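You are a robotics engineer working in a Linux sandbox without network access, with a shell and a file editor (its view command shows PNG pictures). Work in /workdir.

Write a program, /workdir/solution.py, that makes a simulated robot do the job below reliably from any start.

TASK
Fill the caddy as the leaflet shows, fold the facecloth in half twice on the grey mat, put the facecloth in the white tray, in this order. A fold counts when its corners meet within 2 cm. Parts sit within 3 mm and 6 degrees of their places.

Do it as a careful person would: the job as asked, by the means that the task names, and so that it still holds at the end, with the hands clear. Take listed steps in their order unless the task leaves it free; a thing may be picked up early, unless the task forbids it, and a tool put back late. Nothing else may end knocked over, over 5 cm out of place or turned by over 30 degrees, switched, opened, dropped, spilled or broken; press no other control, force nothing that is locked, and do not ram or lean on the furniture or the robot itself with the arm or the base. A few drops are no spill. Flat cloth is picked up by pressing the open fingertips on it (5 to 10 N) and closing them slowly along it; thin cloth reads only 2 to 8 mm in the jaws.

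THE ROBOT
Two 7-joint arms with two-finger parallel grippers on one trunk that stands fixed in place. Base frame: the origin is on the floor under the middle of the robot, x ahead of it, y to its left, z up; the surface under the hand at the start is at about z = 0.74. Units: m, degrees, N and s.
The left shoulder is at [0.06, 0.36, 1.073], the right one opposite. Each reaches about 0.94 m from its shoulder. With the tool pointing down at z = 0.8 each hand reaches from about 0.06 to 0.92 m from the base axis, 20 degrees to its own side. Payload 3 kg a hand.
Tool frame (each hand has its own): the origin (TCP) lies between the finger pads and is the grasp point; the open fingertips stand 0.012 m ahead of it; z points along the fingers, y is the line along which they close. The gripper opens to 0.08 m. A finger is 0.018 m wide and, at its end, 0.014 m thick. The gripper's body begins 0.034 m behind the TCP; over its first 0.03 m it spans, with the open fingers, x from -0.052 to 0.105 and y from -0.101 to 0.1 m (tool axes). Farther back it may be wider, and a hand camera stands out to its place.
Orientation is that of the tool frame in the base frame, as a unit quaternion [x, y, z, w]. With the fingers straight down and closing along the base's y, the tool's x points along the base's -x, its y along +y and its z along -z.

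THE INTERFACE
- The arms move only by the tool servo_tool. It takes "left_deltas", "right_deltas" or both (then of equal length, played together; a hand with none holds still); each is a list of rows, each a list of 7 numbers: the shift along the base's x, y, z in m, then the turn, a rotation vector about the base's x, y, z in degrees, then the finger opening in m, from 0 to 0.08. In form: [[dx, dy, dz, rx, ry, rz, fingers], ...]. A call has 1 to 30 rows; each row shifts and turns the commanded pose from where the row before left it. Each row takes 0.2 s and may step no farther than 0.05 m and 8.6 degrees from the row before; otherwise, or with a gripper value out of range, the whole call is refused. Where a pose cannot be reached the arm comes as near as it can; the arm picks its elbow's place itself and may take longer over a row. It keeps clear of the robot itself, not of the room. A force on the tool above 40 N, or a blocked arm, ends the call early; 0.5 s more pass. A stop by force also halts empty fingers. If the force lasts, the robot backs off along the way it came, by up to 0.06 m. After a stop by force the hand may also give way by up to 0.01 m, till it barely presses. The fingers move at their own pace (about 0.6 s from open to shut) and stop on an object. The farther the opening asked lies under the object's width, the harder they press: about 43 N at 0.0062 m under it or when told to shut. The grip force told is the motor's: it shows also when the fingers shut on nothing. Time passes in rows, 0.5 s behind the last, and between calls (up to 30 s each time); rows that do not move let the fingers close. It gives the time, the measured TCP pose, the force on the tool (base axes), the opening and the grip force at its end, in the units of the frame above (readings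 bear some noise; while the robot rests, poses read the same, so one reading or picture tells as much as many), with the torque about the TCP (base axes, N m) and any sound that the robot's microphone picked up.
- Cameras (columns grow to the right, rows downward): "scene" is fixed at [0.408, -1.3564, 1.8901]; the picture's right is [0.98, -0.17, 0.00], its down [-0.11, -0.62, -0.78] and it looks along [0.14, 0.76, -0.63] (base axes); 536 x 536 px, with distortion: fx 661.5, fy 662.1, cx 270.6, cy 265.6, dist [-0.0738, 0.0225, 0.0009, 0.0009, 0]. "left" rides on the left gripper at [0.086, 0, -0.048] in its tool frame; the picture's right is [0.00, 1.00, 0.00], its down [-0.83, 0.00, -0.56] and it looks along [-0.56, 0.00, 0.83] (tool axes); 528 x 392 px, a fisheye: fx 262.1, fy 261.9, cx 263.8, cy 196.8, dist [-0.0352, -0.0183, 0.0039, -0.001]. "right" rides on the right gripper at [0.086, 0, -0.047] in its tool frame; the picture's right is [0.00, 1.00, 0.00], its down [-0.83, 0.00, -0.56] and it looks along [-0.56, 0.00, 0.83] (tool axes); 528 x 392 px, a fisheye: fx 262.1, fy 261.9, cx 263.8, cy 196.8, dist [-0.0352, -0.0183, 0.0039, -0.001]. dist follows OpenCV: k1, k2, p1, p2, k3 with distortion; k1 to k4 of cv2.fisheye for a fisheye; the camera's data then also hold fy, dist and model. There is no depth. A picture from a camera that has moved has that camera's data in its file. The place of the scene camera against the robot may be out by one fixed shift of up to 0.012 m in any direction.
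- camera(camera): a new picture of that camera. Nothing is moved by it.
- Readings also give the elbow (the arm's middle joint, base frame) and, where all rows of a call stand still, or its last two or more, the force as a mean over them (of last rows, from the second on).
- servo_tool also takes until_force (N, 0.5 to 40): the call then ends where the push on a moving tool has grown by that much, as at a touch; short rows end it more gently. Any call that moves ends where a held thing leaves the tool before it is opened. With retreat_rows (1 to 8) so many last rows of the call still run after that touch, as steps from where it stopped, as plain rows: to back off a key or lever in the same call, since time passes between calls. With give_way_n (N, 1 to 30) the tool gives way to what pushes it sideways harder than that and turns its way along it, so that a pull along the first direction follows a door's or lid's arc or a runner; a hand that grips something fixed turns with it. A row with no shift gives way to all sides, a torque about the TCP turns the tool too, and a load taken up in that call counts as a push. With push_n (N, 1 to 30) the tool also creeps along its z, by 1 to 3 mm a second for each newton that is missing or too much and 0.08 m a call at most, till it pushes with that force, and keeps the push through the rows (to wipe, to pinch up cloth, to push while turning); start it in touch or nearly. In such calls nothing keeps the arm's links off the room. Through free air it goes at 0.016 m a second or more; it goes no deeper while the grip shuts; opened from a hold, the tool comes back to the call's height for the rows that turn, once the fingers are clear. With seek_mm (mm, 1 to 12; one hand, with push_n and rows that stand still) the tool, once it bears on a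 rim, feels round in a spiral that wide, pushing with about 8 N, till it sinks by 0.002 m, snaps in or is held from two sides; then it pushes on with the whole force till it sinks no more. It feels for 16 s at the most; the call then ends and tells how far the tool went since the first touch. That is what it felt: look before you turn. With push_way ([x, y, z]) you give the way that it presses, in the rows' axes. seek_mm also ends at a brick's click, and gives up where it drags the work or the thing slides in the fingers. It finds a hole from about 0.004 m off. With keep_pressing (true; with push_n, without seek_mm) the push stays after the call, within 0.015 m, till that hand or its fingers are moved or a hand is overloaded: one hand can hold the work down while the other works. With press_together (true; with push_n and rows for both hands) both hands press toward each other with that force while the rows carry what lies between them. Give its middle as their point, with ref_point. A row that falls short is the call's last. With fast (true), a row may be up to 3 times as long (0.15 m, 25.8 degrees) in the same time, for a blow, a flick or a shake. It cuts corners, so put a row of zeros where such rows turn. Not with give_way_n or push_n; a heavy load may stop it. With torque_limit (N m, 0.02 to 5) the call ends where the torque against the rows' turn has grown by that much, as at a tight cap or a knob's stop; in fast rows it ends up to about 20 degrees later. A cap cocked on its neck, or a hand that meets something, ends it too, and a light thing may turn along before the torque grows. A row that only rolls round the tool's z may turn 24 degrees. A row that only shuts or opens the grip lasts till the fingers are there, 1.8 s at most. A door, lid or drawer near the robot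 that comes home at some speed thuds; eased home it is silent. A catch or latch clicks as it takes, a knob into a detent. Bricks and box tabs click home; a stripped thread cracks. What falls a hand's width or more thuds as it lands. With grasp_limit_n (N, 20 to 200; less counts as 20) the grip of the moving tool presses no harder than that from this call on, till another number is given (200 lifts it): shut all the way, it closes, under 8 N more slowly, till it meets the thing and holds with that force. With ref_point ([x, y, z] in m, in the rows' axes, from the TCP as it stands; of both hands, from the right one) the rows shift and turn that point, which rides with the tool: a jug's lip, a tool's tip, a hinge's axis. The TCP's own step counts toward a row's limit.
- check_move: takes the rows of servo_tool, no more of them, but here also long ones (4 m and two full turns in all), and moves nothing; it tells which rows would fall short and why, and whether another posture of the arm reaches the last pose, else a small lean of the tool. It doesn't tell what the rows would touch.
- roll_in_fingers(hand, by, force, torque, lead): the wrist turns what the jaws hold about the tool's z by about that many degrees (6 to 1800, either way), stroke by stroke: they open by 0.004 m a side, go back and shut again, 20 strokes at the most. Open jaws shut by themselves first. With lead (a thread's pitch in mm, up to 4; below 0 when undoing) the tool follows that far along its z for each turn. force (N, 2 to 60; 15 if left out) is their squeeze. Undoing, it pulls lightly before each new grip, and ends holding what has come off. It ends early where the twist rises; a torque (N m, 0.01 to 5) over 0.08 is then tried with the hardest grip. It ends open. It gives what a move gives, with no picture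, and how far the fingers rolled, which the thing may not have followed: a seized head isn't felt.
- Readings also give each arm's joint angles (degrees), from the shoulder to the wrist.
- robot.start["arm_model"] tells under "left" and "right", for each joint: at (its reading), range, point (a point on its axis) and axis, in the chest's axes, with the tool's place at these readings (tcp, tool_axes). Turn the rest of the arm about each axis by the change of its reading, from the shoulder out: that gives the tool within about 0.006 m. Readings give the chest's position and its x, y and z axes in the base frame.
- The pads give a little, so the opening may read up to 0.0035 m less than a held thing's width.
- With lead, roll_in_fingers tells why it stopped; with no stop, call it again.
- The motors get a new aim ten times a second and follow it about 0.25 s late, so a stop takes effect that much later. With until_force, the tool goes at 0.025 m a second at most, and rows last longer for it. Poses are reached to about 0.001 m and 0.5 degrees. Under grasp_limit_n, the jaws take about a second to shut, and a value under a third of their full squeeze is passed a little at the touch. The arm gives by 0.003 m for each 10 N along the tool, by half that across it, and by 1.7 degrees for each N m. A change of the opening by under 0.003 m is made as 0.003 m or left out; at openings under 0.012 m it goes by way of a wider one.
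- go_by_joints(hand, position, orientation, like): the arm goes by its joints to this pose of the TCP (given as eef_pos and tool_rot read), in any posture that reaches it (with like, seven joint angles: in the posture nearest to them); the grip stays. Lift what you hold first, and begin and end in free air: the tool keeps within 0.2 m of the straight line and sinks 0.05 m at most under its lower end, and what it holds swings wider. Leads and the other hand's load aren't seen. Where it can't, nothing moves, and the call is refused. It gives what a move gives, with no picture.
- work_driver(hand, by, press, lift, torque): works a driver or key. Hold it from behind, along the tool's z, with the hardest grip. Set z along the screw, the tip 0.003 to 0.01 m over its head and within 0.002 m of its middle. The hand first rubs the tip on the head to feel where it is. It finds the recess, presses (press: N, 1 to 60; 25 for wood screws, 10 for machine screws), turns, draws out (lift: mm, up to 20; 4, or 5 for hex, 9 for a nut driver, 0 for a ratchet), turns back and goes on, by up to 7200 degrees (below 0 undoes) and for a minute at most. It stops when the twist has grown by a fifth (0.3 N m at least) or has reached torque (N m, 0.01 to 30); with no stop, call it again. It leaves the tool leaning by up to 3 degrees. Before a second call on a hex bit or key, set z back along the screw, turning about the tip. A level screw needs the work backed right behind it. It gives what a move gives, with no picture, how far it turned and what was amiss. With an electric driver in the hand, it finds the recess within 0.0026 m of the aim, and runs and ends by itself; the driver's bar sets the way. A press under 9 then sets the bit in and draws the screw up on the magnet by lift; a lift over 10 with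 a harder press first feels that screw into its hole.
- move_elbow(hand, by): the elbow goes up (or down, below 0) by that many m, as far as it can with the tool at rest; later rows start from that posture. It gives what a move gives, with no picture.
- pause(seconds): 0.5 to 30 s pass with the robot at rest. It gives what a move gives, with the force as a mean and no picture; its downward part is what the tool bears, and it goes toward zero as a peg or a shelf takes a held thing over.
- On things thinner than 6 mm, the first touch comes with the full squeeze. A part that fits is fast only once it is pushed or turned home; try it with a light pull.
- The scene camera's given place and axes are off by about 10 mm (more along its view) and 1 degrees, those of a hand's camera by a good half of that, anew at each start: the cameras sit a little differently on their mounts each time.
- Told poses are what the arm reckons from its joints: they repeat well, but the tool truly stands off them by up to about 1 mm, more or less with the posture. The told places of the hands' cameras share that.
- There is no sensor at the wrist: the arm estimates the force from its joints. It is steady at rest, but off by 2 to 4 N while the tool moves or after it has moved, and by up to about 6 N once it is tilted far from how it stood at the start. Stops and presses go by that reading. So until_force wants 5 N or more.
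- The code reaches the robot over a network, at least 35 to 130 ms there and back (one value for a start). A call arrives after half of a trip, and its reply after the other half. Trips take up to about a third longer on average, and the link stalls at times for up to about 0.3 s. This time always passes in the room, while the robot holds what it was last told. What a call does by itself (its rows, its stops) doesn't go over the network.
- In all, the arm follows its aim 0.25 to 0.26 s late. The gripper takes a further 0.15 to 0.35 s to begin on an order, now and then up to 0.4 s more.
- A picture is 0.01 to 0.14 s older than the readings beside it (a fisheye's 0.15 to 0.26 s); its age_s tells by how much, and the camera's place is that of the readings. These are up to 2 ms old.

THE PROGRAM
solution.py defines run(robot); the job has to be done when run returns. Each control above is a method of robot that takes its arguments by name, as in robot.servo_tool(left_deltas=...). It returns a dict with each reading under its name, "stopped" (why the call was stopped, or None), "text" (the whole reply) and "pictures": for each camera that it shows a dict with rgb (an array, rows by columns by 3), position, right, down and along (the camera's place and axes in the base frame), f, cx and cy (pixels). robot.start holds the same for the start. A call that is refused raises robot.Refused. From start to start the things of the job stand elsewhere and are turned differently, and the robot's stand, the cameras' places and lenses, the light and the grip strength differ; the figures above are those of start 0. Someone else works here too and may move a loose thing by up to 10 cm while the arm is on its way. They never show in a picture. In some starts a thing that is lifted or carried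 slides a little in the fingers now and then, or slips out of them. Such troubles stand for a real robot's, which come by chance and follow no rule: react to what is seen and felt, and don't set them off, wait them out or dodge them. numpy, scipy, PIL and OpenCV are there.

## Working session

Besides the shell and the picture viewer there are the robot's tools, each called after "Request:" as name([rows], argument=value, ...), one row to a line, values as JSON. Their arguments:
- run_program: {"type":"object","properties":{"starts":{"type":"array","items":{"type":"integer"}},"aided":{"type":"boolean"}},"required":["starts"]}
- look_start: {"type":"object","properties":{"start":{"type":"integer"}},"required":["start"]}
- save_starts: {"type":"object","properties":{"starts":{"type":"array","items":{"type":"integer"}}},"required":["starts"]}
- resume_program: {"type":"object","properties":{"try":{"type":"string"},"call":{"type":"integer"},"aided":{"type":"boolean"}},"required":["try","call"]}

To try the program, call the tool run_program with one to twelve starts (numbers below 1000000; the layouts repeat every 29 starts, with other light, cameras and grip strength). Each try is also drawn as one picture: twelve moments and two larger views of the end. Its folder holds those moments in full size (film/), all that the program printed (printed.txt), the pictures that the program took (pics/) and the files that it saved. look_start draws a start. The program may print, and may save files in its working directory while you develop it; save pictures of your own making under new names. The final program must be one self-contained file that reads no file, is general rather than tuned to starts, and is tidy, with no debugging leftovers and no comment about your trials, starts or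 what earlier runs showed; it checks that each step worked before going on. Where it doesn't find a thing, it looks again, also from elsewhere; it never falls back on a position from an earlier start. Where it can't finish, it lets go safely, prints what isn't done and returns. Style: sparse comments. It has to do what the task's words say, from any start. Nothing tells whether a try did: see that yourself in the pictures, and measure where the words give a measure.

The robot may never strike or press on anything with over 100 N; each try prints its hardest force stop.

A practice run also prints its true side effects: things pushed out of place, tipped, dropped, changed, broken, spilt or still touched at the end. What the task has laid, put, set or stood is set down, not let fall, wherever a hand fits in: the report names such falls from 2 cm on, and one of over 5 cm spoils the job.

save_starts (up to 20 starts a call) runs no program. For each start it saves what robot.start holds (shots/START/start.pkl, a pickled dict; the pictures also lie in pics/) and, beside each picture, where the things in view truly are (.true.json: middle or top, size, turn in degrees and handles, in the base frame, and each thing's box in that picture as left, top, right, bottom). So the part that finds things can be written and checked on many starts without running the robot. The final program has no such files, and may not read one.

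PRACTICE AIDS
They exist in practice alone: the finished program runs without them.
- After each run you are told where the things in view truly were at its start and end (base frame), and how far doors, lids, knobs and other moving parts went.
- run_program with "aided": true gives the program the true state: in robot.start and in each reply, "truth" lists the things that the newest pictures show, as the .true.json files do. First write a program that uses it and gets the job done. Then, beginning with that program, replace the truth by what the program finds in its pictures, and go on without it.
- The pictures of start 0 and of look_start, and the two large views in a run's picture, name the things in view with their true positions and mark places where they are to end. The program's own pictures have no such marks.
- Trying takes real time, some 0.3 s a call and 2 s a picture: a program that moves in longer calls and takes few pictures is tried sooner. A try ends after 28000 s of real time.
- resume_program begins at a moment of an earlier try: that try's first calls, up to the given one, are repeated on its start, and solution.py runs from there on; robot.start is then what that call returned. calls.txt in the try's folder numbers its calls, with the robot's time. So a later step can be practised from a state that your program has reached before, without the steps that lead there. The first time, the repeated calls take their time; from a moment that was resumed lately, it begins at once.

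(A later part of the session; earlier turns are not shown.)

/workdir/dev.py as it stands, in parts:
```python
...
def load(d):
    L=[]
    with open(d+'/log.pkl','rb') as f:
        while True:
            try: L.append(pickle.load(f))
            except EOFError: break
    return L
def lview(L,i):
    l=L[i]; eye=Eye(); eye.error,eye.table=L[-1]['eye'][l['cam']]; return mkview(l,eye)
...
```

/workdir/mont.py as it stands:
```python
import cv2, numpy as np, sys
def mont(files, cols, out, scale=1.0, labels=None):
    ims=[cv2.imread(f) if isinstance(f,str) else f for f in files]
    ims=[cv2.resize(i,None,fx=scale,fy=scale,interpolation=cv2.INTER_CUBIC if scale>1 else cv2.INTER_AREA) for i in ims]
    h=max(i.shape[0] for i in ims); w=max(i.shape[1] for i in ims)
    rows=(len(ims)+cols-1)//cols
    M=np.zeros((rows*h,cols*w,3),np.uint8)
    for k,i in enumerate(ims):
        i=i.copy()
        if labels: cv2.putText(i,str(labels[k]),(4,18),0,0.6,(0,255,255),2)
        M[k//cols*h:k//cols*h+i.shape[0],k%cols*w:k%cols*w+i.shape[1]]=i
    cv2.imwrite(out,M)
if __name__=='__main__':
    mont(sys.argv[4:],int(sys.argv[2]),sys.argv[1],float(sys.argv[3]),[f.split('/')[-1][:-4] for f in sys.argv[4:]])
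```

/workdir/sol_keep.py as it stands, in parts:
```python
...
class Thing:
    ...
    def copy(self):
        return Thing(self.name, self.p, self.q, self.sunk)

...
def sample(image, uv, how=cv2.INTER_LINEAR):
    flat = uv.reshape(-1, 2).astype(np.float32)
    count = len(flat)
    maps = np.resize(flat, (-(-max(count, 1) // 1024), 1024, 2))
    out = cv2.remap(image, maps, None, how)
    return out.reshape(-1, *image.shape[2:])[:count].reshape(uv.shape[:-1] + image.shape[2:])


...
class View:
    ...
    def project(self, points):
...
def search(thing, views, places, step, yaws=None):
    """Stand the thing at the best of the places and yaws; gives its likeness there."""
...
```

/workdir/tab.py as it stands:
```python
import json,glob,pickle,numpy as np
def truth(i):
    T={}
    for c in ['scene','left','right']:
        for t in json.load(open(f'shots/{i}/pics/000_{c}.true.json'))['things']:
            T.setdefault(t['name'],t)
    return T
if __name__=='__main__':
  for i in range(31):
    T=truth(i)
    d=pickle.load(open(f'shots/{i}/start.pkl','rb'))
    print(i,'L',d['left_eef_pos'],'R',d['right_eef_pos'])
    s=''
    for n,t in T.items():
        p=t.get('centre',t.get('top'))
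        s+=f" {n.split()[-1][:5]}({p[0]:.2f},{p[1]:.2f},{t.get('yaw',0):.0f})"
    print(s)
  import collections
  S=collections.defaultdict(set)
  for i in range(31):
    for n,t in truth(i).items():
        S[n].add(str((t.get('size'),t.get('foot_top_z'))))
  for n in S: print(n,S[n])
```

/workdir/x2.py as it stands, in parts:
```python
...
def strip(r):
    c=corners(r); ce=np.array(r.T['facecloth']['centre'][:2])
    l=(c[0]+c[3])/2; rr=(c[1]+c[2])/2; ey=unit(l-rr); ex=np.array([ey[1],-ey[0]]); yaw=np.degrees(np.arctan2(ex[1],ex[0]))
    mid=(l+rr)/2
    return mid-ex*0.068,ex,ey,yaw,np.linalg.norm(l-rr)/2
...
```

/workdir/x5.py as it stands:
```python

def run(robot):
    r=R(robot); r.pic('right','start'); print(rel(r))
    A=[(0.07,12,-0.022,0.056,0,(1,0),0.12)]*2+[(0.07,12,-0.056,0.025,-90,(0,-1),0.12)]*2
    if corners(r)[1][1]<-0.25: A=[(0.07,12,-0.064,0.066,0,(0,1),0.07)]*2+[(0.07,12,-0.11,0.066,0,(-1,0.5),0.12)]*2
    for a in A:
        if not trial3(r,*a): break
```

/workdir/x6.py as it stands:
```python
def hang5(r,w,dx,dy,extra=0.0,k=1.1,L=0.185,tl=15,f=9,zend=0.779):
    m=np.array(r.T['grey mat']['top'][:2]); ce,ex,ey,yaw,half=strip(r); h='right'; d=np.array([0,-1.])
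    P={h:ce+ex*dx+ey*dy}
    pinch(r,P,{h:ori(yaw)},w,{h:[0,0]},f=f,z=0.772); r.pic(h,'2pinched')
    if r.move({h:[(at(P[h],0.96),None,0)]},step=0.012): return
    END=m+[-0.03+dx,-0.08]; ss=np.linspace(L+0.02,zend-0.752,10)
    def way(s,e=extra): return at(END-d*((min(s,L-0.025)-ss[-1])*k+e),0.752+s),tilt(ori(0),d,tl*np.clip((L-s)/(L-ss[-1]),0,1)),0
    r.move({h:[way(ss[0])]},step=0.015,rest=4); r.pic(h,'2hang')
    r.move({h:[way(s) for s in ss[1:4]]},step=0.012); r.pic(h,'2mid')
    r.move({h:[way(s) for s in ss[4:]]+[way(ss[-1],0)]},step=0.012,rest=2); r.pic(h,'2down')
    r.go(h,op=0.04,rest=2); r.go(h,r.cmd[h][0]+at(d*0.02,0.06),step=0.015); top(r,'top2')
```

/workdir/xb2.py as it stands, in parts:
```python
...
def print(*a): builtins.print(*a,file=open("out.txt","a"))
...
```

Request:
run_program(starts=[264,266,268,270,277,280], aided=true)

```text
start 264: the program ran to its end; ended at 298 s after 143 calls; force stops 4, the hardest at 40 N; side effects: none; picture: runs/085_start264/film.png
truly, at the start (base frame, m): manicure caddy middle [0.776, 0.211, 0.752], turned -96.0 degrees; hand mist bottle middle [0.568, 0.383, 0.783], turned 156.0 degrees; cotton pad jar middle [0.571, 0.227, 0.765], turned 38.0 degrees; buffer block middle [0.747, 0.382, 0.782], turned 96.0 degrees; hand balm tub middle [0.645, 0.261, 0.766], turned 168.0 degrees; finger bowl middle [0.561, 0.314, 0.757], turned -100.0 degrees; cuticle oil dropper middle [0.657, 0.135, 0.775], turned 173.0 degrees; scrubbing brush middle [0.562, 0.109, 0.752], turned -53.0 degrees; wooden jar lid middle [0.581, -0.396, 0.753], turned -5.0 degrees; facecloth middle [0.739, -0.105, 0.743], its own corners [[0.591, 0.05, 0.743], [0.594, -0.252, 0.743], [0.878, -0.254, 0.743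], [0.874, 0.047, 0.744]], 100% lying open; grey mat top [0.695, -0.11, 0.74], turned -90.0 degrees; tray top [0.822, -0.437, 0.744], turned -79.0 degrees; white tray middle [0.822, -0.437, 0.755], turned -79.0 degrees
truly, at the end (base frame, m): manicure caddy middle [0.776, 0.211, 0.752], turned -96.0 degrees; hand mist bottle middle [0.568, 0.383, 0.783], turned 156.0 degrees; cotton pad jar middle [0.571, 0.227, 0.765], turned 38.0 degrees; buffer block middle [0.747, 0.382, 0.782], turned 96.0 degrees; hand balm tub middle [0.645, 0.261, 0.766], turned 168.0 degrees; finger bowl middle [0.561, 0.314, 0.757], turned -100.0 degrees; cuticle oil dropper middle [0.657, 0.135, 0.775], turned 173.0 degrees; scrubbing brush middle [0.562, 0.109, 0.752], turned -53.0 degrees; wooden jar lid middle [0.581, -0.396, 0.753], turned -5.0 degrees; facecloth middle [0.599, -0.266, 0.763], its own corners [[0.544, -0.162, 0.777], [0.572, -0.186, 0.768], [0.591, -0.192, 0.791], [0.551, -0.208, 0.782]], 23% lying open; grey mat top [0.695, -0.11, 0.74], turned -90.0 degrees; tray top [0.822, -0.437, 0.744], turned -79.0 degrees; white tray middle [0.822, -0.437, 0.755], turned -79.0 degrees
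se Trouble('the facecloth was not found')
<run_path>.Trouble: the facecloth was not found

start 266: the program ran to its end; ended at 190 s after 90 calls; force stops 0; side effects: none; picture: runs/085_start266/film.png
truly, at the start (base frame, m): manicure caddy middle [0.818, 0.366, 0.752], turned -85.0 degrees; hand mist bottle middle [0.643, 0.298, 0.783], turned 116.0 degrees; cotton pad jar middle [0.635, 0.431, 0.765], turned -77.0 degrees; buffer block middle [0.594, 0.527, 0.782], turned -106.0 degrees; hand balm tub middle [0.557, 0.369, 0.766], turned -144.0 degrees; finger bowl middle [0.58, 0.612, 0.757], turned 117.0 degrees; cuticle oil dropper middle [0.561, 0.285, 0.775], turned 55.0 degrees; scrubbing brush middle [0.808, 0.573, 0.752], turned -81.0 degrees; wooden jar lid middle [0.584, -0.189, 0.753], turned -175.0 degrees; facecloth middle [0.741, 0.045, 0.743], its own corners [[0.599, 0.205, 0.743], [0.59, -0.096, 0.743], [0.873, -0.11, 0.743], [0.882, 0.191, 0.744]], 100% lying open; grey mat top [0.695, 0.04, 0.74], turned -90.0 degrees; tray top [0.77, -0.32, 0.744], turned -68.0 degrees
truly, at the end (base frame, m): manicure caddy middle [0.818, 0.366, 0.752], turned -85.0 degrees; hand mist bottle middle [0.643, 0.298, 0.783], turned 116.0 degrees; cotton pad jar middle [0.635, 0.431, 0.765], turned -77.0 degrees; buffer block middle [0.594, 0.527, 0.782], turned -106.0 degrees; hand balm tub middle [0.557, 0.369, 0.766], turned -144.0 degrees; finger bowl middle [0.58, 0.612, 0.757], turned 117.0 degrees; cuticle oil dropper middle [0.561, 0.285, 0.775], turned 55.0 degrees; scrubbing brush middle [0.808, 0.573, 0.752], turned -81.0 degrees; wooden jar lid middle [0.584, -0.189, 0.753], turned -175.0 degrees; facecloth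 middle [0.699, -0.114, 0.758], its own corners [[0.616, -0.046, 0.743], [0.667, -0.026, 0.765], [0.702, -0.03, 0.768], [0.59, -0.103, 0.743]], 29% lying open; grey mat top [0.695, 0.04, 0.74], turned -90.0 degrees; tray top [0.77, -0.32, 0.744], turned -68.0 degrees; white tray middle [0.77, -0.32, 0.755], turned -68.0 degrees; manicure leaflet middle [1.028, 0.144, 0.873], turned -87.0 degrees
se Trouble('the facecloth was not found')
<run_path>.Trouble: the facecloth was not found

start 268: the program ran to its end; ended at 204 s after 92 calls; force stops 0; side effects: none; picture: runs/085_start268/film.png
truly, at the start (base frame, m): manicure caddy middle [0.803, 0.163, 0.752], turned 81.0 degrees; hand mist bottle middle [0.731, 0.386, 0.783], turned -117.0 degrees; cotton pad jar middle [0.666, 0.211, 0.765], turned 91.0 degrees; buffer block middle [0.659, 0.341, 0.782], turned -15.0 degrees; hand balm tub middle [0.634, 0.101, 0.766], turned 119.0 degrees; finger bowl middle [0.569, 0.308, 0.757], turned 112.0 degrees; cuticle oil dropper middle [0.639, 0.275, 0.775], turned -141.0 degrees; scrubbing brush middle [0.569, 0.164, 0.752], turned -78.0 degrees; wooden jar lid middle [0.664, -0.465, 0.753], turned 122.0 degrees; facecloth middle [0.719, -0.202, 0.743], its own corners [[0.572, -0.046, 0.743], [0.573, -0.347, 0.743], [0.856, -0.352, 0.743], [0.856, -0.051, 0.744]], 100% lying open; grey mat top [0.695, -0.16, 0.74], turned -90.0 degrees; tray top [0.84, -0.488, 0.744], turned -106.0 degrees; white tray middle [0.84, -0.488, 0.755], turned -106.0 degrees
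truly, at the end (base frame, m): manicure caddy middle [0.803, 0.163, 0.752], turned 81.0 degrees; hand mist bottle middle [0.731, 0.386, 0.783], turned -117.0 degrees; cotton pad jar middle [0.666, 0.211, 0.765], turned 91.0 degrees; buffer block middle [0.659, 0.341, 0.782], turned -15.0 degrees; hand balm tub middle [0.634, 0.101, 0.766], turned 119.0 degrees; finger bowl middle [0.569, 0.308, 0.757], turned 112.0 degrees; cuticle oil dropper middle [0.639, 0.275, 0.775], turned -141.0 degrees; scrubbing brush middle [0.569, 0.164, 0.752], turned -78.0 degrees; wooden jar lid middle [0.664, -0.465, 0.753], turned 122.0 degrees; facecloth middle [0.702, -0.159, 0.765], its own corners [[0.793, -0.163, 0.768], [0.788, -0.169, 0.777], [0.766, -0.177, 0.789], [0.779, -0.147, 0.765]], 21% lying open; grey mat top [0.695, -0.16, 0.74], turned -90.0 degrees; tray top [0.84, -0.488, 0.744], turned -106.0 degrees; white tray middle [0.84, -0.488, 0.755], turned -106.0 degrees; manicure leaflet middle [1.049, 0.013, 0.873], turned -79.0 degrees
se Trouble('the facecloth was not found')
<run_path>.Trouble: the facecloth was not found

start 270: the program ran to its end; ended at 235 s after 111 calls; force stops 0; side effects: none; picture: runs/085_start270/film.png
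truly, at the start (base frame, m): manicure caddy middle [0.823, 0.326, 0.752], turned 90.0 degrees; hand mist bottle middle [0.581, 0.398, 0.783], turned 177.0 degrees; cotton pad jar middle [0.674, 0.418, 0.765], turned -111.0 degrees; buffer block middle [0.714, 0.274, 0.782], turned 125.0 degrees; hand balm tub middle [0.787, 0.144, 0.766], turned -58.0 degrees; finger bowl middle [0.676, 0.145, 0.757], turned 105.0 degrees; cuticle oil dropper middle [0.591, 0.186, 0.775], turned -161.0 degrees; scrubbing brush middle [0.592, 0.309, 0.752], turned 111.0 degrees; wooden jar lid middle [0.555, -0.436, 0.753], turned -141.0 degrees; facecloth middle [0.734, -0.079, 0.743], its own corners [[0.598, 0.086, 0.743], [0.578, -0.214, 0.743], [0.861, -0.238, 0.743], [0.88, 0.062, 0.744]], 100% lying open; grey mat top [0.695, -0.06, 0.74], turned -90.0 degrees; tray top [0.739, -0.363, 0.744], turned -74.0 degrees; white tray middle [0.739, -0.363, 0.755], turned -74.0 degrees
truly, at the end (base frame, m): manicure caddy middle [0.823, 0.326, 0.752], turned 90.0 degrees; hand mist bottle middle [0.581, 0.398, 0.783], turned 177.0 degrees; cotton pad jar middle [0.674, 0.418, 0.765], turned -111.0 degrees; buffer block middle [0.714, 0.274, 0.782], turned 125.0 degrees; hand balm tub middle [0.787, 0.144, 0.766], turned -58.0 degrees; finger bowl middle [0.676, 0.145, 0.757], turned 105.0 degrees; cuticle oil dropper middle [0.591, 0.186, 0.775], turned -161.0 degrees; scrubbing brush middle [0.592, 0.309, 0.752], turned 111.0 degrees; wooden jar lid middle [0.555, -0.436, 0.753], turned -141.0 degrees; facecloth middle [0.658, -0.19, 0.755], its own corners [[0.588, -0.101, 0.746], [0.603, -0.121, 0.763], [0.6, -0.147, 0.767], [0.594, -0.112, 0.743]], 28% lying open; grey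 mat top [0.695, -0.06, 0.74], turned -90.0 degrees; tray top [0.739, -0.363, 0.744], turned -74.0 degrees; white tray middle [0.739, -0.363, 0.755], turned -74.0 degrees
the facecloth does not lie neatly')
<run_path>.Trouble: the facecloth does not lie neatly

start 277: the program ran to its end; ended at 188 s after 88 calls; force stops 1, the hardest at 40 N; side effects: none; picture: runs/085_start277/film.png
truly, at the start (base frame, m): manicure caddy middle [0.752, 0.221, 0.752], turned 92.0 degrees; hand mist bottle middle [0.841, 0.385, 0.783], turned 78.0 degrees; cotton pad jar middle [0.812, 0.491, 0.765], turned -120.0 degrees; buffer block middle [0.749, 0.4, 0.782], turned 4.0 degrees; hand balm tub middle [0.564, 0.354, 0.766], turned 49.0 degrees; finger bowl middle [0.578, 0.503, 0.757], turned -29.0 degrees; cuticle oil dropper middle [0.62, 0.294, 0.775], turned -128.0 degrees; scrubbing brush middle [0.598, 0.151, 0.752], turned 126.0 degrees; wooden jar lid middle [0.593, -0.416, 0.753], turned -78.0 degrees; facecloth middle [0.707, -0.082, 0.743], its own corners [[0.543, 0.056, 0.743], [0.579, -0.243, 0.743], [0.861, -0.215, 0.743], [0.826, 0.083, 0.744]], 100% lying open; grey mat top [0.695, -0.06, 0.74], turned -90.0 degrees; tray top [0.788, -0.383, 0.744], turned -72.0 degrees; white tray middle [0.788, -0.383, 0.755], turned -72.0 degrees
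truly, at the end (base frame, m): manicure caddy middle [0.752, 0.221, 0.752], turned 92.0 degrees; cotton pad jar middle [0.812, 0.491, 0.765], turned -120.0 degrees; buffer block middle [0.749, 0.4, 0.782], turned 4.0 degrees; hand balm tub middle [0.564, 0.354, 0.766], turned 49.0 degrees; finger bowl middle [0.578, 0.503, 0.757], turned -29.0 degrees; cuticle oil dropper middle [0.62, 0.294, 0.775], turned -128.0 degrees; scrubbing brush middle [0.598, 0.151, 0.752], turned 126.0 degrees; wooden jar lid middle [0.593, -0.416, 0.753], turned -78.0 degrees; facecloth middle [0.703, -0.156, 0.766], its own corners [[0.628, -0.083, 0.751], [0.687, -0.066, 0.762], [0.711, -0.085, 0.776], [0.626, -0.096, 0.749]], 21% lying open; grey mat top [0.695, -0.06, 0.74], turned -90.0 degrees; tray top [0.788, -0.383, 0.744], turned -72.0 degrees; white tray middle [0.788, -0.383, 0.755], turned -72.0 degrees; manicure leaflet middle [0.993, 0.052, 0.873], turned -96.0 degrees
the facecloth does not lie neatly')
<run_path>.Trouble: the facecloth does not lie neatly

start 280: the program ran to its end; ended at 188 s after 90 calls; force stops 0; side effects: none; picture: runs/085_start280/film.png
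truly, at the start (base frame, m): manicure caddy middle [0.801, 0.151, 0.752], turned -94.0 degrees; hand mist bottle middle [0.829, 0.358, 0.783], turned 142.0 degrees; cotton pad jar middle [0.59, 0.208, 0.765], turned -98.0 degrees; buffer block middle [0.675, 0.191, 0.782], turned -67.0 degrees; hand balm tub middle [0.643, 0.285, 0.766], turned -86.0 degrees; finger bowl middle [0.515, 0.296, 0.757], turned 120.0 degrees; cuticle oil dropper middle [0.714, 0.328, 0.775], turned 121.0 degrees; scrubbing brush middle [0.621, 0.051, 0.752], turned -73.0 degrees; wooden jar lid middle [0.615, -0.397, 0.753], turned 50.0 degrees; facecloth middle [0.713, -0.152, 0.743], its own corners [[0.592, 0.024, 0.743], [0.547, -0.273, 0.743], [0.826, -0.321, 0.743], [0.87, -0.023, 0.744]], 100% lying open; grey mat top [0.695, -0.16, 0.74], turned -90.0 degrees; tray top [0.792, -0.474, 0.744], turned -102.0 degrees
truly, at the end (base frame, m): manicure caddy middle [0.801, 0.151, 0.752], turned -94.0 degrees; hand mist bottle middle [0.829, 0.358, 0.783], turned 142.0 degrees; cotton pad jar middle [0.59, 0.208, 0.765], turned -98.0 degrees; buffer block middle [0.675, 0.191, 0.782], turned -67.0 degrees; hand balm tub middle [0.643, 0.285, 0.766], turned -86.0 degrees; finger bowl middle [0.515, 0.296, 0.757], turned 120.0 degrees; cuticle oil dropper middle [0.714, 0.328, 0.775], turned 121.0 degrees; scrubbing brush middle [0.621, 0.051, 0.752], turned -72.0 degrees; wooden jar lid middle [0.615, -0.397, 0.753], turned 50.0 degrees; facecloth middle [0.697, -0.16, 0.761], its own corners [[0.775, -0.099, 0.756], [0.774, -0.122, 0.773], [0.759, -0.146, 0.783], [0.768, -0.104, 0.751]], 22% lying open; grey mat top [0.695, -0.16, 0.74], turned -90.0 degrees; tray top [0.792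, -0.474, 0.744], turned -102.0 degrees; white tray middle [0.792, -0.474, 0.755], turned -102.0 degrees; manicure leaflet middle [1.032, 0.021, 0.873], turned -101.0 degrees
the facecloth does not lie neatly')
<run_path>.Trouble: the facecloth does not lie neatly
```

```bash
cd /workdir; python3 sd.py 85; grep -v "  pic\|  call" runs/085_start266/out.txt | cut -c1-220 | tail -32 | head -22; grep -h "short\|TROUBLE" runs/085_*/out.txt | cut -c1-220; ls runs/085_start266/pics | grep scene | head
```

```text
264  [h zL-6 zR2|-134] L47,-6 R7,-3 [c c0 262,-14 c3 260,-14 op6.6 g15] [o c0 42,-31 c3 35,-31 op4.9 g35] ==(-1,-9)(-6,15)(-48,-2) M48 t79 ==(-6,-9)(-3,15)(-47,-2) M48 t77 [p -6 -3 -47|-27] [c -8 -2 -48|19 op9.5] [h -4 -8 -33|25] ==(4,-10)(-17,7)(-29,2) M35 t80 ==(-1,-10)(-15,8)(-29,6) M32 t76 [p -1 -15 -29|-32] [c -1 -13 -30|22 op10.9] [h 0 -17 -24|30] ==(44,3)(7,6)(23,28) M45 t86 ==(38,0)(4,4)(25,28) M38 t76 [p 38 4 24|-63] [c 31 4 18|-8 op9.1] [h 38 -5 19|1] !!th>.Trouble: the facecloth was not found
266 dx:.01 [h zL-6 zR3|-134] L15,-4 R6,-2 [c c0 273,-9 c3 271,-14 op7.1 g19] [o c0 38,-26 c3 34,-31 op5.8 g16] ==(4,-7)(-5,20)(-11,-4) M29 t79 ==(-1,-7)(-4,21)(-15,-3) M28 t77 [p -1 -4 -15|-27] [c 1 -9 -15|19 op10.6] [h 4 -16 1|27] !!th>.Trouble: the facecloth was not found
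268 dx:.025 [h zL-4 zR2|-136] L16,-4 R5,-3 [c c0 271,-9 c3 268,-14 op6.7 g12] [o c0 43,-27 c3 39,-32 op4.7 g33] ==(0,-7)(-7,18)(-16,-3) M26 t79 ==(-2,-7)(-4,18)(-17,-3) M25 t78 [p -2 -4 -17|-26] [c -2 -11 -18|22 op9.7] [h 2 -18 -5|29] !!th>.Trouble: the facecloth was not found
270 cy:.03 [h zL-5 zR2|-135] L17,-3 R7,-4 [c c0 268,-9 c3 267,-14 op6.6 g12] [o c0 38,-25 c3 36,-31 op4.5 g40] ==(4,-6)(-11,18)(-13,-3) M28 t80 ==(0,-6)(-10,19)(-16,-3) M27 t79 [p 0 -10 -16|-28] [c 4 -10 -11|16 op9.3] [h 4 -10 -8|16] ==(15,-16)(-2,23)(3,-10) M43 t78 ==(0,-19)(-1,24)(-8,-11) M43 t71 [p -1 0 -8|-37] [c 17 1 5|9 op9.6] [h 16 1 5|9] ==(16,-19)(2,26)(9,-9) M48 t79 !!ouble: the facecloth does not lie neatly
277 g:20 [h zL-5 zR3|-136] L10,-5 R6,-2 [c c0 270,-8 c3 267,-14 op6.7 g10] [o c0 38,-25 c3 35,-31 op4.5 g37] ==(0,-5)(-6,25)(-12,-2) M31 t78 ==(-4,-5)(-5,24)(-16,-1) M29 t78 [p -4 -6 -16|-23] [c -1 -8 -13|23 op10.6] [h 3 -14 -6|27] ==(59,16)(-24,19)(61,29) M86 t21 !!ouble: the facecloth does not lie neatly
280 tw:20 [h zL-5 zR2|-135] L11,-3 R9,-2 [c c0 270,-8 c3 268,-14 op7.0 g9] [o c0 34,-26 c3 32,-32 op6.2 g6] ==(0,-6)(-9,18)(-12,-3) M25 t78 ==(-5,-6)(-7,17)(-16,-3) M23 t77 [p -5 -8 -16|-24] [c -4 -11 -15|23 op10.1] [h -2 -20 -11|31] ==(23,2)(-26,11)(17,9) M50 t00 !!ouble: the facecloth does not lie neatly
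102.2 ## 1 [[568, 174], [570, -128], [576, -130], [583, 170]] top 0.759 0.53
105.0 near 3 [[0.0, 0.0], [0.1, 1.2], [6.9, 8.9], [8.8, 27.5]]
112.5 %% clamp 1 [[-74, 273, -9], [-43, -20, 8], [-39, -23, -7], [-59, 271, -14]] 7.1 18.6 10.7 17
113.9 holds [0.0064]
119.3 %% over 1 [[-66, 38, -26], [-47, 26, 1], [-42, -4, 12], [-51, 34, -31]] 5.8 16.1 0.1 18
124.8 outline 2 [[562.4, 158.7], [569.6, 3.0], [705.9, 14.6], [706.5, 158.6]] [140.3 149.9] 1.772
124.8 ## 2 [[562, 161], [566, 154], [572, 134], [577, 158]] top 0.779 0.28
143.5 outline 2 [[476.6, 157.5], [476.7, 9.8], [613.5, 12.3], [619.7, 157.3]] [140.  146.4] -0.394
143.5 ## 2 [[478, 164], [477, 157], [481, 136], [492, 160]] top 0.777 0.27
149.7 %% pre 2 [[79, -28, -14], [72, -27, -5], [51, -31, 12], [75, -42, -15]] 79.8 0.0 1.8 22
157.0 %% clamp 2 [[79, 20, -10], [72, 19, -1], [48, 10, 25], [75, 4, -13]] 10.6 18.6 2.5 23
157.0 holds [0.0106]
162.1 %% hung 2 [[55, 31, -45], [54, 27, -30], [49, 11, 23], [13, 28, -55]] 10.6 17.8 0.6 24
165.5 short right [-108.9  184.     1. ] 11.392 None [49.3, 25.7, -27.2, 119.9, -163.6, 41.7, 91.3]
165.5 TROUBLE the arm fell short
171.4 short right [ 0.2 -0.7 61.3] 0.195 stopped in row 27 (right hand): the force on the tool changed by as much as was asked; the commanded pose now lies on the row's line, as far along as the tool got [46.4, 41.7, -22
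189.6 Traceback (most recent call last):
  File "solution.py", line 1555, in run
    try: _run(_Spy(robot))
         ~~~~^^^^^^^^^^^^^
  File "solution.py", line 1524, in run
    _run0(robot)
163.4 short right [-177.7  224.7   -0.4] 6.938 None [21.8, 18.1, -5.4, 128.9, -163.8, 47.6, 82.9]
163.4 TROUBLE the arm fell short
169.2 short right [-0.3 -1.  61.4] 0.194 stopped in row 26 (right hand): the force on the tool changed by as much as was asked; the commanded pose now lies on the row's line, as far along as the tool got [29.9, 35.4, -12
224.1 short right [-230.   177.    -0.1] 10.008 None [74.9, 20.9, -59.2, 140.0, -163.6, 47.6, 99.4]
224.1 TROUBLE the arm fell short
229.8 short right [-1.7 -0.2 59.5] 1.801 stopped in row 26 (right hand): the force on the tool passed its limit at 40 N (the readings are from after the stop); the commanded pose is now the measured one [61.6, 40.0, -41.
274.7 short right [-277.   160.4   -1.2] 11.0 None [37.5, 4.5, -23.7, 150.2, -163.8, 54.4, 84.8]
274.7 TROUBLE the arm fell short
280.4 short right [ 0.6 -0.1 61.7] 0.28 stopped in row 25 (right hand): the force on the tool passed its limit at 40 N (the readings are from after the stop); the commanded pose is now the measured one [42.6, 28.3, -24.3
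165.5 short right [-108.9  184.     1. ] 11.392 None [49.3, 25.7, -27.2, 119.9, -163.6, 41.7, 91.3]
165.5 TROUBLE the arm fell short
171.4 short right [ 0.2 -0.7 61.3] 0.195 stopped in row 27 (right hand): the force on the tool changed by as much as was asked; the commanded pose now lies on the row's line, as far along as the tool got [46.4, 41.7, -22
176.0 short right [-62.5  80.5  -0.9] 2.684 None [8.2, 34.5, -12.6, 101.9, -163.6, 35.4, 85.2]
176.0 TROUBLE the arm fell short
163.4 short right [-91.  158.4   0.7] 7.574 None [46.7, 20.7, -26.9, 127.2, -163.9, 44.4, 90.0]
163.4 TROUBLE the arm fell short
169.3 short right [-0.6  0.8 61.3] 0.302 stopped in row 27 (right hand): the force on the tool changed by as much as was asked; the commanded pose now lies on the row's line, as far along as the tool got [44.0, 37.9, -22
222.0 short right [-115.5  131.3    0.8] 9.697 None [46.9, 16.6, -28.1, 133.7, -163.3, 47.6, 88.6]
222.0 TROUBLE the arm fell short
227.9 short right [ 0.6  0.3 61.3] 0.101 stopped in row 27 (right hand): the force on the tool changed by as much as was asked; the commanded pose now lies on the row's line, as far along as the tool got [44.3, 35.3, -23
167.0 short right [-144.   199.8    0.4] 10.954 None [57.0, 23.9, -37.7, 126.7, -164.1, 43.9, 95.1]
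167.0 TROUBLE the arm fell short
172.7 short right [ 1.   0.5 61.7] 0.195 stopped in row 26 (right hand): the force on the tool passed its limit at 40 N (the readings are from after the stop); the commanded pose is now the measured one [52.5, 41.3, -30.
163.2 short right [-103.3  147.    -0.6] 4.244 None [36.8, 25.3, -32.7, 122.8, -163.8, 42.6, 93.4]
163.2 TROUBLE the arm fell short
000_scene.json
000_scene.png
096_scene.json
096_scene.png
099_scene.json
099_scene.png
```

```bash
cd /workdir; grep -h "outline 1" runs/085_*/out.txt | cut -c1-200; cat > t44.py <<'E'
from dev import *
import glob
# rectified top views of 'outline' pictures: t44.py run folds [nth]
ims=[];lab=[]
for r in sys.argv[1].split(','):
  for d in sorted(glob.glob(f'runs/{int(r):03d}_*'),key=lambda d:int(d.split('start')[1])):
    L=load(d); f=sys.argv[2]
    def ok(x):
        t=[t for t in x['truth'] or [] if t['name']=='facecloth']
        if f=='t': return x['tag']=='is_in_tray'
        return x['tag']=='outline' and t and {'0':t[0]['lies_open']>0.7,'1':0.4<t[0]['lies_open']<0.7,'2':t[0]['lies_open']<0.4}[f]
    ids=[k for k,x in enumerate(L) if ok(x)]
    n=int(sys.argv[3]) if len(sys.argv)>3 else 0
    if len(ids)<=n: continue
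    i=ids[n]; v=lview(L,i); t=[t for t in L[i]['truth'] if t['name']=='facecloth'][0]; C=np.array(t['own_corners']); c=np.array(t['centre'] if 'centre' in t else t['middle'])
    hx,hy,st={'0':(0.17,0.18,0.0016),'1':(0.1,0.18,0.0012),'2':(0.11,0.11,0.001),'t':(0.12,0.12,0.0011)}[f]
    X,Y=np.meshgrid(np.arange(hx,-hx,-st)+c[0],np.arange(hy,-hy,-st)+c[1],indexing='ij')
    im=sample(v.rgb,v.project(np.stack([X,Y,0*X+0.752],-1))); im=(im*200/np.percentile(im,90)).clip(0,255).astype(np.uint8)[...,::-1].copy()
    ims.append(im); lab.append(d.split('start')[1])
mont(ims,min(len(ims),4 if f=='1' else 6),'v/m.png',1.0,lab)
E
python3 t44.py 85 1; cp v/m.png v/a.png; python3 t44.py 85 2
```

```text
99.5 outline 1 [[572.3, 18.9], [570.7, -276.8], [715.8, -289.5], [718.6, 20.0]] [145.8 302.5] -1.015
102.2 outline 1 [[569.0, 174.2], [571.1, -129.0], [715.9, -140.4], [716.9, 170.8]] [146.5 307.2] -0.868
108.5 outline 1 [[570.0, -25.5], [571.4, -328.4], [716.5, -340.3], [718.9, -30.9]] [147.3 306.2] -1.151
100.8 outline 1 [[571.7, 76.2], [568.7, -226.7], [715.0, -241.4], [722.1, 70.1]] [148.7 307.2] -1.942
102.8 outline 1 [[568.4, 74.4], [570.7, -228.0], [714.6, -240.1], [713.3, 70.7]] [144.6 306.6] -0.78
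102.1 outline 1 [[569.9, -27.3], [570.4, -330.9], [716.6, -342.5], [714.9, -30.2]] [145.8 307.9] -0.768
```

View /workdir/v/a.png

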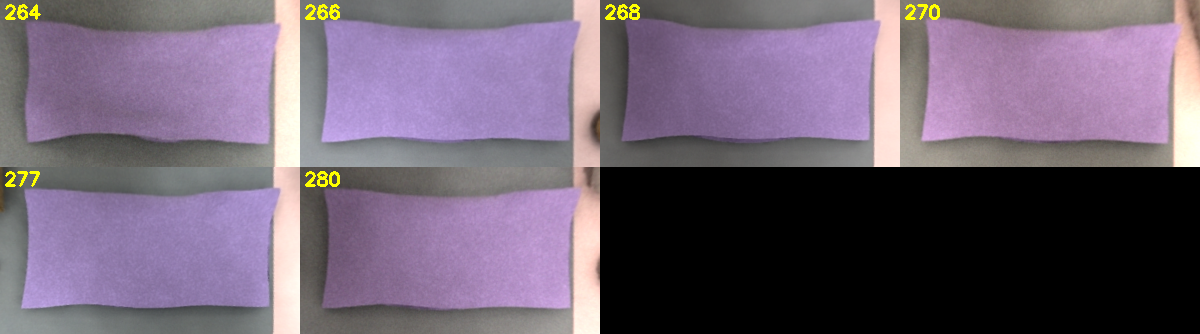

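View /workdir/v/m.png

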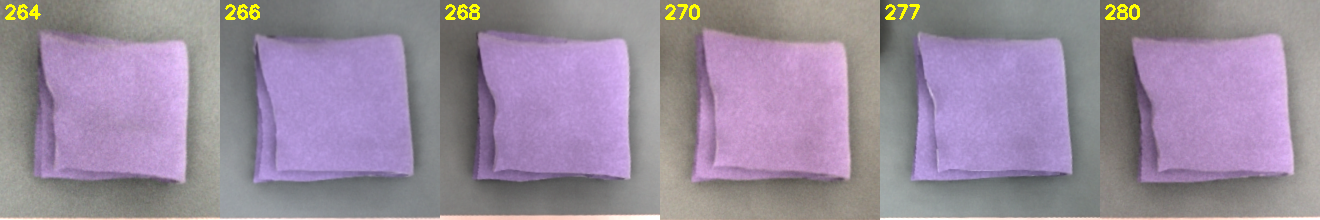

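```bash
cd /workdir; for d in src_old1 src_old2; do echo == $d; grep -n -A3 "def second_fold" $d/60_cloth.py | head -8; done; grep -l -i "hang\|hung" x*.py | tr '\n' ' '; grep -h '"""' x*.py | sort | uniq | head -20; cat > /tmp/v.py <<'E'
import glob,re
seen=[]
for d in sorted(glob.glob('runs/0[2-8]*')):
    try: s=open(d+'/out.txt').read()
    except: continue
    m=re.search(r'VAR (.*)',s)
    if m and m.group(1)!='{}': seen.append((d[5:8],m.group(1).strip('{}')))
import itertools
for k,g in itertools.groupby(seen,key=lambda x:x[0]): print(k,' | '.join(x[1] for x in g)[:230].replace('0.','.'))
E
python3 /tmp/v.py
```

```text
== src_old1
== src_old2
141:    def second_fold(self, patch):
142-        """Pin the left end with one finger, push its edge up with the other, and turn it over onto the right end."""
143-        arms, left, bite = self.arms, patch.left, V['bite']
144-        edge = patch.ends['left'] + V['dx'] * patch.ahead
x10.py x2.py x3.py x4.py x6.py x7.py x8.py xs.py     """E edge point, o outward unit; zin commanded height of inner fingertip"""
    """E on the bottom layer's edge; inner tip D over the mat; outer finger stays on the mat"""
    """reverse of a scoop: the trailing finger stays, the leading one goes off along d"""
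    """yaw: frame in which the open corner is at +x,-y"""
022 (0, .032, .007, .015) | (0, .038, .007, .02) | (0, .045, .007, .015, 0, .792, .06) | (0, .045, -.004, .015, 10) | (0, .034, -.002, .02, 12) | (1, .045, .009, .015)
023 (.044, .012, .015, .784, 1) | (.044, .012, .015, .784, 1) | (.044, .012, .015, .784, 1) | (.04, .013, .02, .784, 1) | (.04, .013, .02, .784, 1) | (.044, .012, .015, .779, 0)
024 (.06, -.03, .003) | (.06, -.045, .003) | (.05, -.04, .003) | (.07, -.04, .003) | (.06, -.03, .01, .03) | (.06, -.055, .003, .02)
025 (.06, -.045, .017) | (.06, -.045, .017) | (.06, -.045, .017) | (.06, -.053, .017) | (.06, -.053, .017) | (.06, -.053, .017)
026 ((.08, .003, .006), (.08, 0, .006)) | ((.08, .003, .009), (.08, 0, .01)) | ((.08, .003, .012), (.07, 0, .008)) | ((.08, .006, .012), (.08, -.012, .008)) | ((.07, .003, .01), (.07, -.012, .008)) | ((.08,
027 ((.055, .003, .006), (.06, -.045, .012)) | ((.08, .005, .008), (.07, -.045, .012)) | ((.055, .002, .005), (.06, 0, .01)) | ((.08, .006, .009), (.07, -.045, .004))
028 (.05, 0, 70) | (.05, .025, 70) | (.04, .035, 45) | (.05, 0, 30)
029 (7, .038, .004)
030 ((7, .038, .004, .01),) | ((7, .03, .004, .01),) | ((7, .024, .004, .01),) | ((9, .03, .005, .0, .006, 0),) | ((7, .03, .004, .022),) | ((9, .038, .004, .0, .006, 0),)
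031 ((8, .04, .004, .01), .028) | ((8, .04, .004, .01), .036) | ((8, .04, .004, .035), .028) | ((8, .04, .004, .035), .036) | ((8, .04, .004, .02), .044) | ((8, .04, .004, -.01), .028)
032 ('corner', .055, 13, .75)
033 ('far', .05, 13, .75, -80)
034 ('corner', .055, 13, .751)
035 corner .04 .011 15 {'out': .028
036 ((7, .032, .004, .04), .028, 1) (.02, .036, 1) | ((7, .032, .004, .02), .028, 1) (.035, .036, 1) | ((7, .032, .004, .04), .024, 0) (.02, .036, 0) | ((7, .028, .004, .05), .024, 1) (.035, .036, 0) | ((7, .0
037 roll .756 .03 -.122 [-.018  .   ]
038 relay .02 [-.016 -.008] .08
039 iron .03 -.125 [-.012  .   ] 6
052 .05 .02 15 .014 .006 .0 1.1 .004
061 1 {'sy': -.015, 'bite': .036, 'short': .018, 'ddx': .001, 'dx': .035, 'tl': 15, 'zend': .774, 'grip': (.042, -.018), 'drag': (1, 0), 'L': .12, 'f': 12, 'w': .07 | 1 {'sy': -.015, 'bite': .036, 'short': .018, 'ddx': .
062 1 {'sy': .01, 'bl': .002, 'br': .0045, 'bite': .036, 'short': .018, 'ddx': .001, 'dx': .035, 'tl': 15, 'zend': .774, 'grip': (.042, -.018), 'drag': (1, 0), 'L': .12, 'f': 12, 'w': .07 | 1 {'sy': .01, 'bl': .002, 'br'
063 1 {'sy': .01, 'bl': .002, 'br': .0045, 'bite': .036, 'short': .018, 'ddx': .001, 'dx': .035, 'tl': 15, 'zend': .774, 'grip': (.042, -.018), 'drag': (1, 0), 'L': .12, 'f': 12, 'w': .07 | 1 {'sy': .01, 'bl': .002, 'br'
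064 bite:.036,short:.048,grip:(0,-.006),drag:(0,1),L:.07 | bite:.036,short:.048,grip:(.042,-.018),drag:(1,0),L:.12 | bite:.036,short:.048,grip:(-.04,-.004),drag:(-1,.6),L:.12 | bite:.032,short:.042,grip:(0,-.006),dra
067 bl:.005,br:.007,bite:.04,short:.056,uf:6 | bl:.007,br:.007,bite:.044,short:.061 | bl:.005,br:.0045,uf:6 | bl:.007,br:.009,bite:.04,short:.056 | bl:.005,br:.007,bite:.044,short:.061,w:.06 | bl:.007,br:.007 | bl
078 bite:.036,short:.051,zr:.845 | bite:.044,short:.059,zr:.845 | bite:.044,short:.059,sb:.052 | bite:.048,short:.064,zr:.845 | bite:.036,short:.051,sb:.052 | bite:.048,short:.064,sb:.052 | bite:.044,short:.059,sb:
081 sx:.03 | sx:.03,zr:.845 | sx:.03,zr:.87,rs:.06 | zr:.865,rs:.06 | sx:.03,zr:.845 | sx:.03,zr:.87,rs:.06 | zr:.865,rs:.06 | sx:.03 | sx:.03,zr:.845 | sx:.03,zr:.87,rs:.06
082 lr:45 | lr:60 | ll:0,lr:45 | ll:45,lr:45 | ll:30,lr:60 | drift:.025 | drift:-.025 | lr:45 | lr:35 | lr:45,drift:.025
083 il:.01,ir:.01 | il:.027,ir:.027 | il:.036,ir:.036 | wl:15,wr:15 | wl:-15,wr:-15 | slack:.0 | slack:.01 | w:.04 | w:.072 | ll:-15,lr:-15
085 dx:.01 | dx:.025 | cy:.03 | g:20 | tw:20grep: src_old1/60_cloth.py: No such file or directory
```

```bash
cd /workdir; grep -n -i "hang\|hung" x10.py x2.py x3.py x4.py x6.py x7.py x8.py | cut -c1-190; ls -la x4.py x5.py x6.py x7.py x8.py; grep -v "  pic\|  call" runs/025_*/out.txt | tail -12 | cut -c1-230
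```

```text
x10.py:21:    r.pic(h,'3hang'); r.pic(see,'3hang'); ty=(t['yaw']+45)%90-45+turn
x10.py:64:    z0,z1,op=omega(r,P,yaw,w,f,n); r.go(h,at(P,0.87),step=0.012,rest=3,quiet=True); op2=r.st['right_opening']; r.pic(h,'hang')
x10.py:73:    r.move({h:[(at(P-d*L*0.6,ze+L),None,None),(at(P-d*L*k,ze+L+0.04),None,None)]},step=0.012,rest=3,quiet=True); op2=r.st['right_opening']; r.pic(h,'hang')
x2.py:7:    if tag: r.pic(hs[-1],tag+'hang')
x2.py:37:    r.move({h:[way(t) for t in (5,15,30,45,60,75,90)]},step=0.02,rest=1); r.pic(h,'2hang')
x2.py:44:    r.pic(h,'3hang'); yaw=(t['yaw']+45)%90-45+turn
x3.py:7:    r.pic(h,'2hang')
x4.py:9:    if tag: r.pic(hs[-1],tag+'hang')
x4.py:22:def hang2(r,w,dx,dy,pre,f=9):
x6.py:1:def hang5(r,w,dx,dy,extra=0.0,k=1.1,L=0.185,tl=15,f=9,zend=0.779):
x6.py:8:    r.move({h:[way(ss[0])]},step=0.015,rest=4); r.pic(h,'2hang')
x7.py:1:def land(r,END,Q,d,Lh,tl,zend,drag=0.09,k=1.05,tag='',hang=False):
x7.py:6:    if hang: r.pic(hs[-1],tag[0]+'hang')
x7.py:36:    r.move({h:[way(t) for t in (5,15,30,45,60,75,90)]},step=0.02,rest=1); r.pic(h,'2hang')
x7.py:54:    r.move({h:[way(t) for t in (5,15,30,45,60,75,90)]},step=0.02,rest=1); r.pic(h,'2hang')
x7.py:78:    r.pic(h,'3hang'); ty=(t['yaw']+45)%90-45; p=tc+Rot.from_euler('z',ty,degrees=True).apply([*off,0])[:2]
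x8.py:20:    r.pic(h,'3hang'); r.pic('scene','3hang')
x8.py:73:    r.pic(h,'3hang'); ty=(t['yaw']+45)%90-45
-rw-r--r-- 1 agent agent 2455 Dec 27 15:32 x4.py
-rw-r--r-- 1 agent agent  326 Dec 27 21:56 x5.py
-rw-r--r-- 1 agent agent  843 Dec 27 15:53 x6.py
-rw-r--r-- 1 agent agent 6193 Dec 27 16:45 x7.py
-rw-r--r-- 1 agent agent 9134 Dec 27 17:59 x8.py
runs/025_start25/out.txt:41.6  r [ 0.595 -0.082  0.772] e[ 0.3 -0.3  0.3] F[-0.7, -0.1, -0.8] op0.0596 g0.0 
runs/025_start25/out.txt:43.4  r [ 0.595 -0.082  0.772] e[  0.9  -0.2 -13.1] F[-1.0, -0.8, 7.9] op0.0596 g0.0 
runs/025_start25/out.txt:47.1  r [ 0.596 -0.082  0.759] e[ 0.6  0.8 -0.5] F[-2.3, -0.5, 10.9] op0.0106 g22.0 
runs/025_start25/out.txt:47.9  r [ 0.597 -0.081  0.758] e[0. 0. 0.] F[-2.1, -0.4, 10.7] op0.0106 g22.1 
runs/025_start25/out.txt:52.1  r [ 0.595 -0.082  0.96 ] e[-1.8 -0.8 -5.3] F[-0.8, -0.9, -2.2] op0.0098 g21.3 
runs/025_start25/out.txt:54.2  r [ 0.612 -0.044  0.957] e[0.8 0.4 0.8] F[-0.7, -0.7, -1.1] op0.0096 g20.7 
runs/025_start25/out.txt:56.4  r [ 0.612 -0.059  0.898] e[0.3 0.1 1. ] F[-0.8, -0.5, -2.4] op0.0096 g20.6 
runs/025_start25/out.txt:61.4  r [ 0.612 -0.19   0.779] e[ 0.1 -0.5  1. ] F[-1.4, 0.8, -0.7] op0.0078 g16.5 
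runs/025_start25/out.txt:63.3  r [ 0.612 -0.19   0.779] e[ 0.1 -0.5  1.1] F[-1.4, 0.5, -1.2] op0.0398 g0.1 
runs/025_start25/out.txt:65.0  r [ 0.612 -0.21   0.839] e[ 0.2 -0.3  0.6] F[-0.7, 0.0, -1.2] op0.0398 g0.0 
runs/025_start25/out.txt:67.2  l [0.5  0.38 0.97] e[-0.4 -0.6  0.2] F[-0.5, 0.9, 0.6] op0.08 g0.0 r [ 0.64  -0.138  0.93 ] e[ 0.1 -0.9  0.2] F[0.1, 0.4, -1.7] op0.0798 g0.1 
runs/025_start25/out.txt:## top2 [[668, -30], [661, -34], [683, -79], [681, -48]] top 0.796 open 0.28 | pairs [[13.0, -18.0], [22.0, -45.0]] max 51
```

```bash
cd /workdir; cat x6.py; for r in 024 025 026 027; do for d in runs/${r}_*; do echo $d $(grep -h "VAR" $d/out.txt | cut -d' ' -f3- | cut -c1-60) $(grep -h "## top" $d/out.txt | sed 's/.*top \(0\.[0-9]*\).*pairs/\1/' | tr '\n' ' '); done; done | cut -c6-230
```

```text
def hang5(r,w,dx,dy,extra=0.0,k=1.1,L=0.185,tl=15,f=9,zend=0.779):
    m=np.array(r.T['grey mat']['top'][:2]); ce,ex,ey,yaw,half=strip(r); h='right'; d=np.array([0,-1.])
    P={h:ce+ex*dx+ey*dy}
    pinch(r,P,{h:ori(yaw)},w,{h:[0,0]},f=f,z=0.772); r.pic(h,'2pinched')
    if r.move({h:[(at(P[h],0.96),None,0)]},step=0.012): return
    END=m+[-0.03+dx,-0.08]; ss=np.linspace(L+0.02,zend-0.752,10)
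    def way(s,e=extra): return at(END-d*((min(s,L-0.025)-ss[-1])*k+e),0.752+s),tilt(ori(0),d,tl*np.clip((L-s)/(L-ss[-1]),0,1)),0
    r.move({h:[way(ss[0])]},step=0.015,rest=4); r.pic(h,'2hang')
    r.move({h:[way(s) for s in ss[1:4]]},step=0.012); r.pic(h,'2mid')
    r.move({h:[way(s) for s in ss[4:]]+[way(ss[-1],0)]},step=0.012,rest=2); r.pic(h,'2down')
    r.go(h,op=0.04,rest=2); r.go(h,r.cmd[h][0]+at(d*0.02,0.06),step=0.015); top(r,'top2')
024_start0 -0.03, 0.003) 0.759 [[7.0, -4.0], [10.0, -3.0]] max 304 0.781 [[5.0, 2.0], [19.0, -19.0]] max 64
024_start1 -0.045, 0.003) 0.759 [[4.0, -4.0], [10.0, -4.0]] max 305 0.779 [[13.0, -4.0], [11.0, -3.0]] max 33
024_start2 -0.04, 0.003) 0.759 [[5.0, -4.0], [12.0, -4.0]] max 305 0.78 [[12.0, 0.0], [16.0, -14.0]] max 41
024_start22 -0.04, 0.003) 0.759 [[7.0, -6.0], [11.0, -5.0]] max 307 0.784 [[17.0, -3.0], [13.0, -2.0]] max 43
024_start24 -0.03, 0.01, 0.03) 0.76 [[3.0, -4.0], [13.0, -5.0]] max 305 0.782 [[9.0, -10.0], [16.0, -13.0]] max 39
024_start25 -0.055, 0.003, 0.02) 0.759 [[5.0, -4.0], [7.0, -4.0]] max 305 0.775 [[13.0, 4.0], [12.0, -16.0]] max 37
025_start0 -0.045, 0.017) 0.762 [[8.0, -8.0], [4.0, -7.0]] max 308 0.786 [[24.0, -20.0], [-7.0, -3.0]] max 44
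025_start1 -0.045, 0.017) 0.76 [[5.0, -19.0], [-23.0, -18.0]] max 319 0.779 [[19.0, -14.0], [-13.0, -18.0]] max 50
025_start2 -0.045, 0.017) 0.76 [[4.0, -18.0], [5.0, -29.0]] max 317 0.786 [[16.0, -23.0], [7.0, -43.0]] max 44
025_start22 -0.053, 0.017) 0.761 [[8.0, -19.0], [7.0, -22.0]] max 317 0.779 [[8.0, -25.0], [6.0, -44.0]] max 56
025_start24 -0.053, 0.017) 0.77 [[3.0, -6.0], [9.0, -5.0]] max 307 0.795 [[12.0, -5.0], [27.0, 11.0]] max 29
025_start25 -0.053, 0.017) 0.761 [[7.0, -19.0], [7.0, -23.0]] max 317 0.796 [[13.0, -18.0], [22.0, -45.0]] max 51
026_start0 0.003, 0.006), (0.08, 0, 0.006)) 0.77 [[6.0, -5.0], [5.0, -5.0]] max 305 0.784 [[-2.0, 0.0], [15.0, -27.0]] max 45
026_start1 0.003, 0.009), (0.08, 0, 0.01)) 0.773 [[1.0, -9.0], [30.0, -9.0]] max 307 0.783 [[4.0, -11.0], [-4.0, -15.0]] max 22
026_start2 0.003, 0.012), (0.07, 0, 0.008)) 0.765 [[6.0, -18.0], [35.0, -22.0]] max 314 0.783 [[-4.0, -11.0], [13.0, 6.0]] max 37
026_start22 0.006, 0.012), (0.08, -0.012, 0.008)) 0.762 [[5.0, -16.0], [22.0, -15.0]] max 309 0.789 [[5.0, -16.0], [31.0, 12.0]] max 68
026_start24 0.003, 0.01), (0.07, -0.012, 0.008)) 0.774 [[8.0, -18.0], [6.0, -17.0]] max 309 0.782 [[4.0, -19.0], [17.0, -14.0]] max 44
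026_start25 0.003, 0.01, 35, 0.785), (0.08, 0, 0.006, 35, 0.79)) 0.768 [[1.0, -4.0], [41.0, -2.0]] max 297 0.786 [[-2.0, 0.0], [19.0, -7.0]] max 30
027_start0 0.003, 0.006), (0.06, -0.045, 0.012)) 0.762 [[5.0, -7.0], [12.0, -5.0]] max 307 0.777 [[17.0, -12.0], [53.0, -37.0]] max 65
027_start1 0.005, 0.008), (0.07, -0.045, 0.012)) 0.768 [[7.0, -22.0], [20.0, -23.0]] max 314 0.782 [[66.0, -35.0], [7.0, -33.0]] max 75
027_start24 0.002, 0.005), (0.06, 0, 0.01)) 0.768 [[8.0, -8.0], [10.0, -5.0]] max 306 0.781 [[1.0, -8.0], [27.0, -48.0]] max 55
027_start25 0.006, 0.009), (0.07, -0.045, 0.004)) 0.763 [[7.0, -17.0], [-27.0, -17.0]] max 317 0.778 [[55.0, -38.0], [22.0, -54.0]] max 104
```

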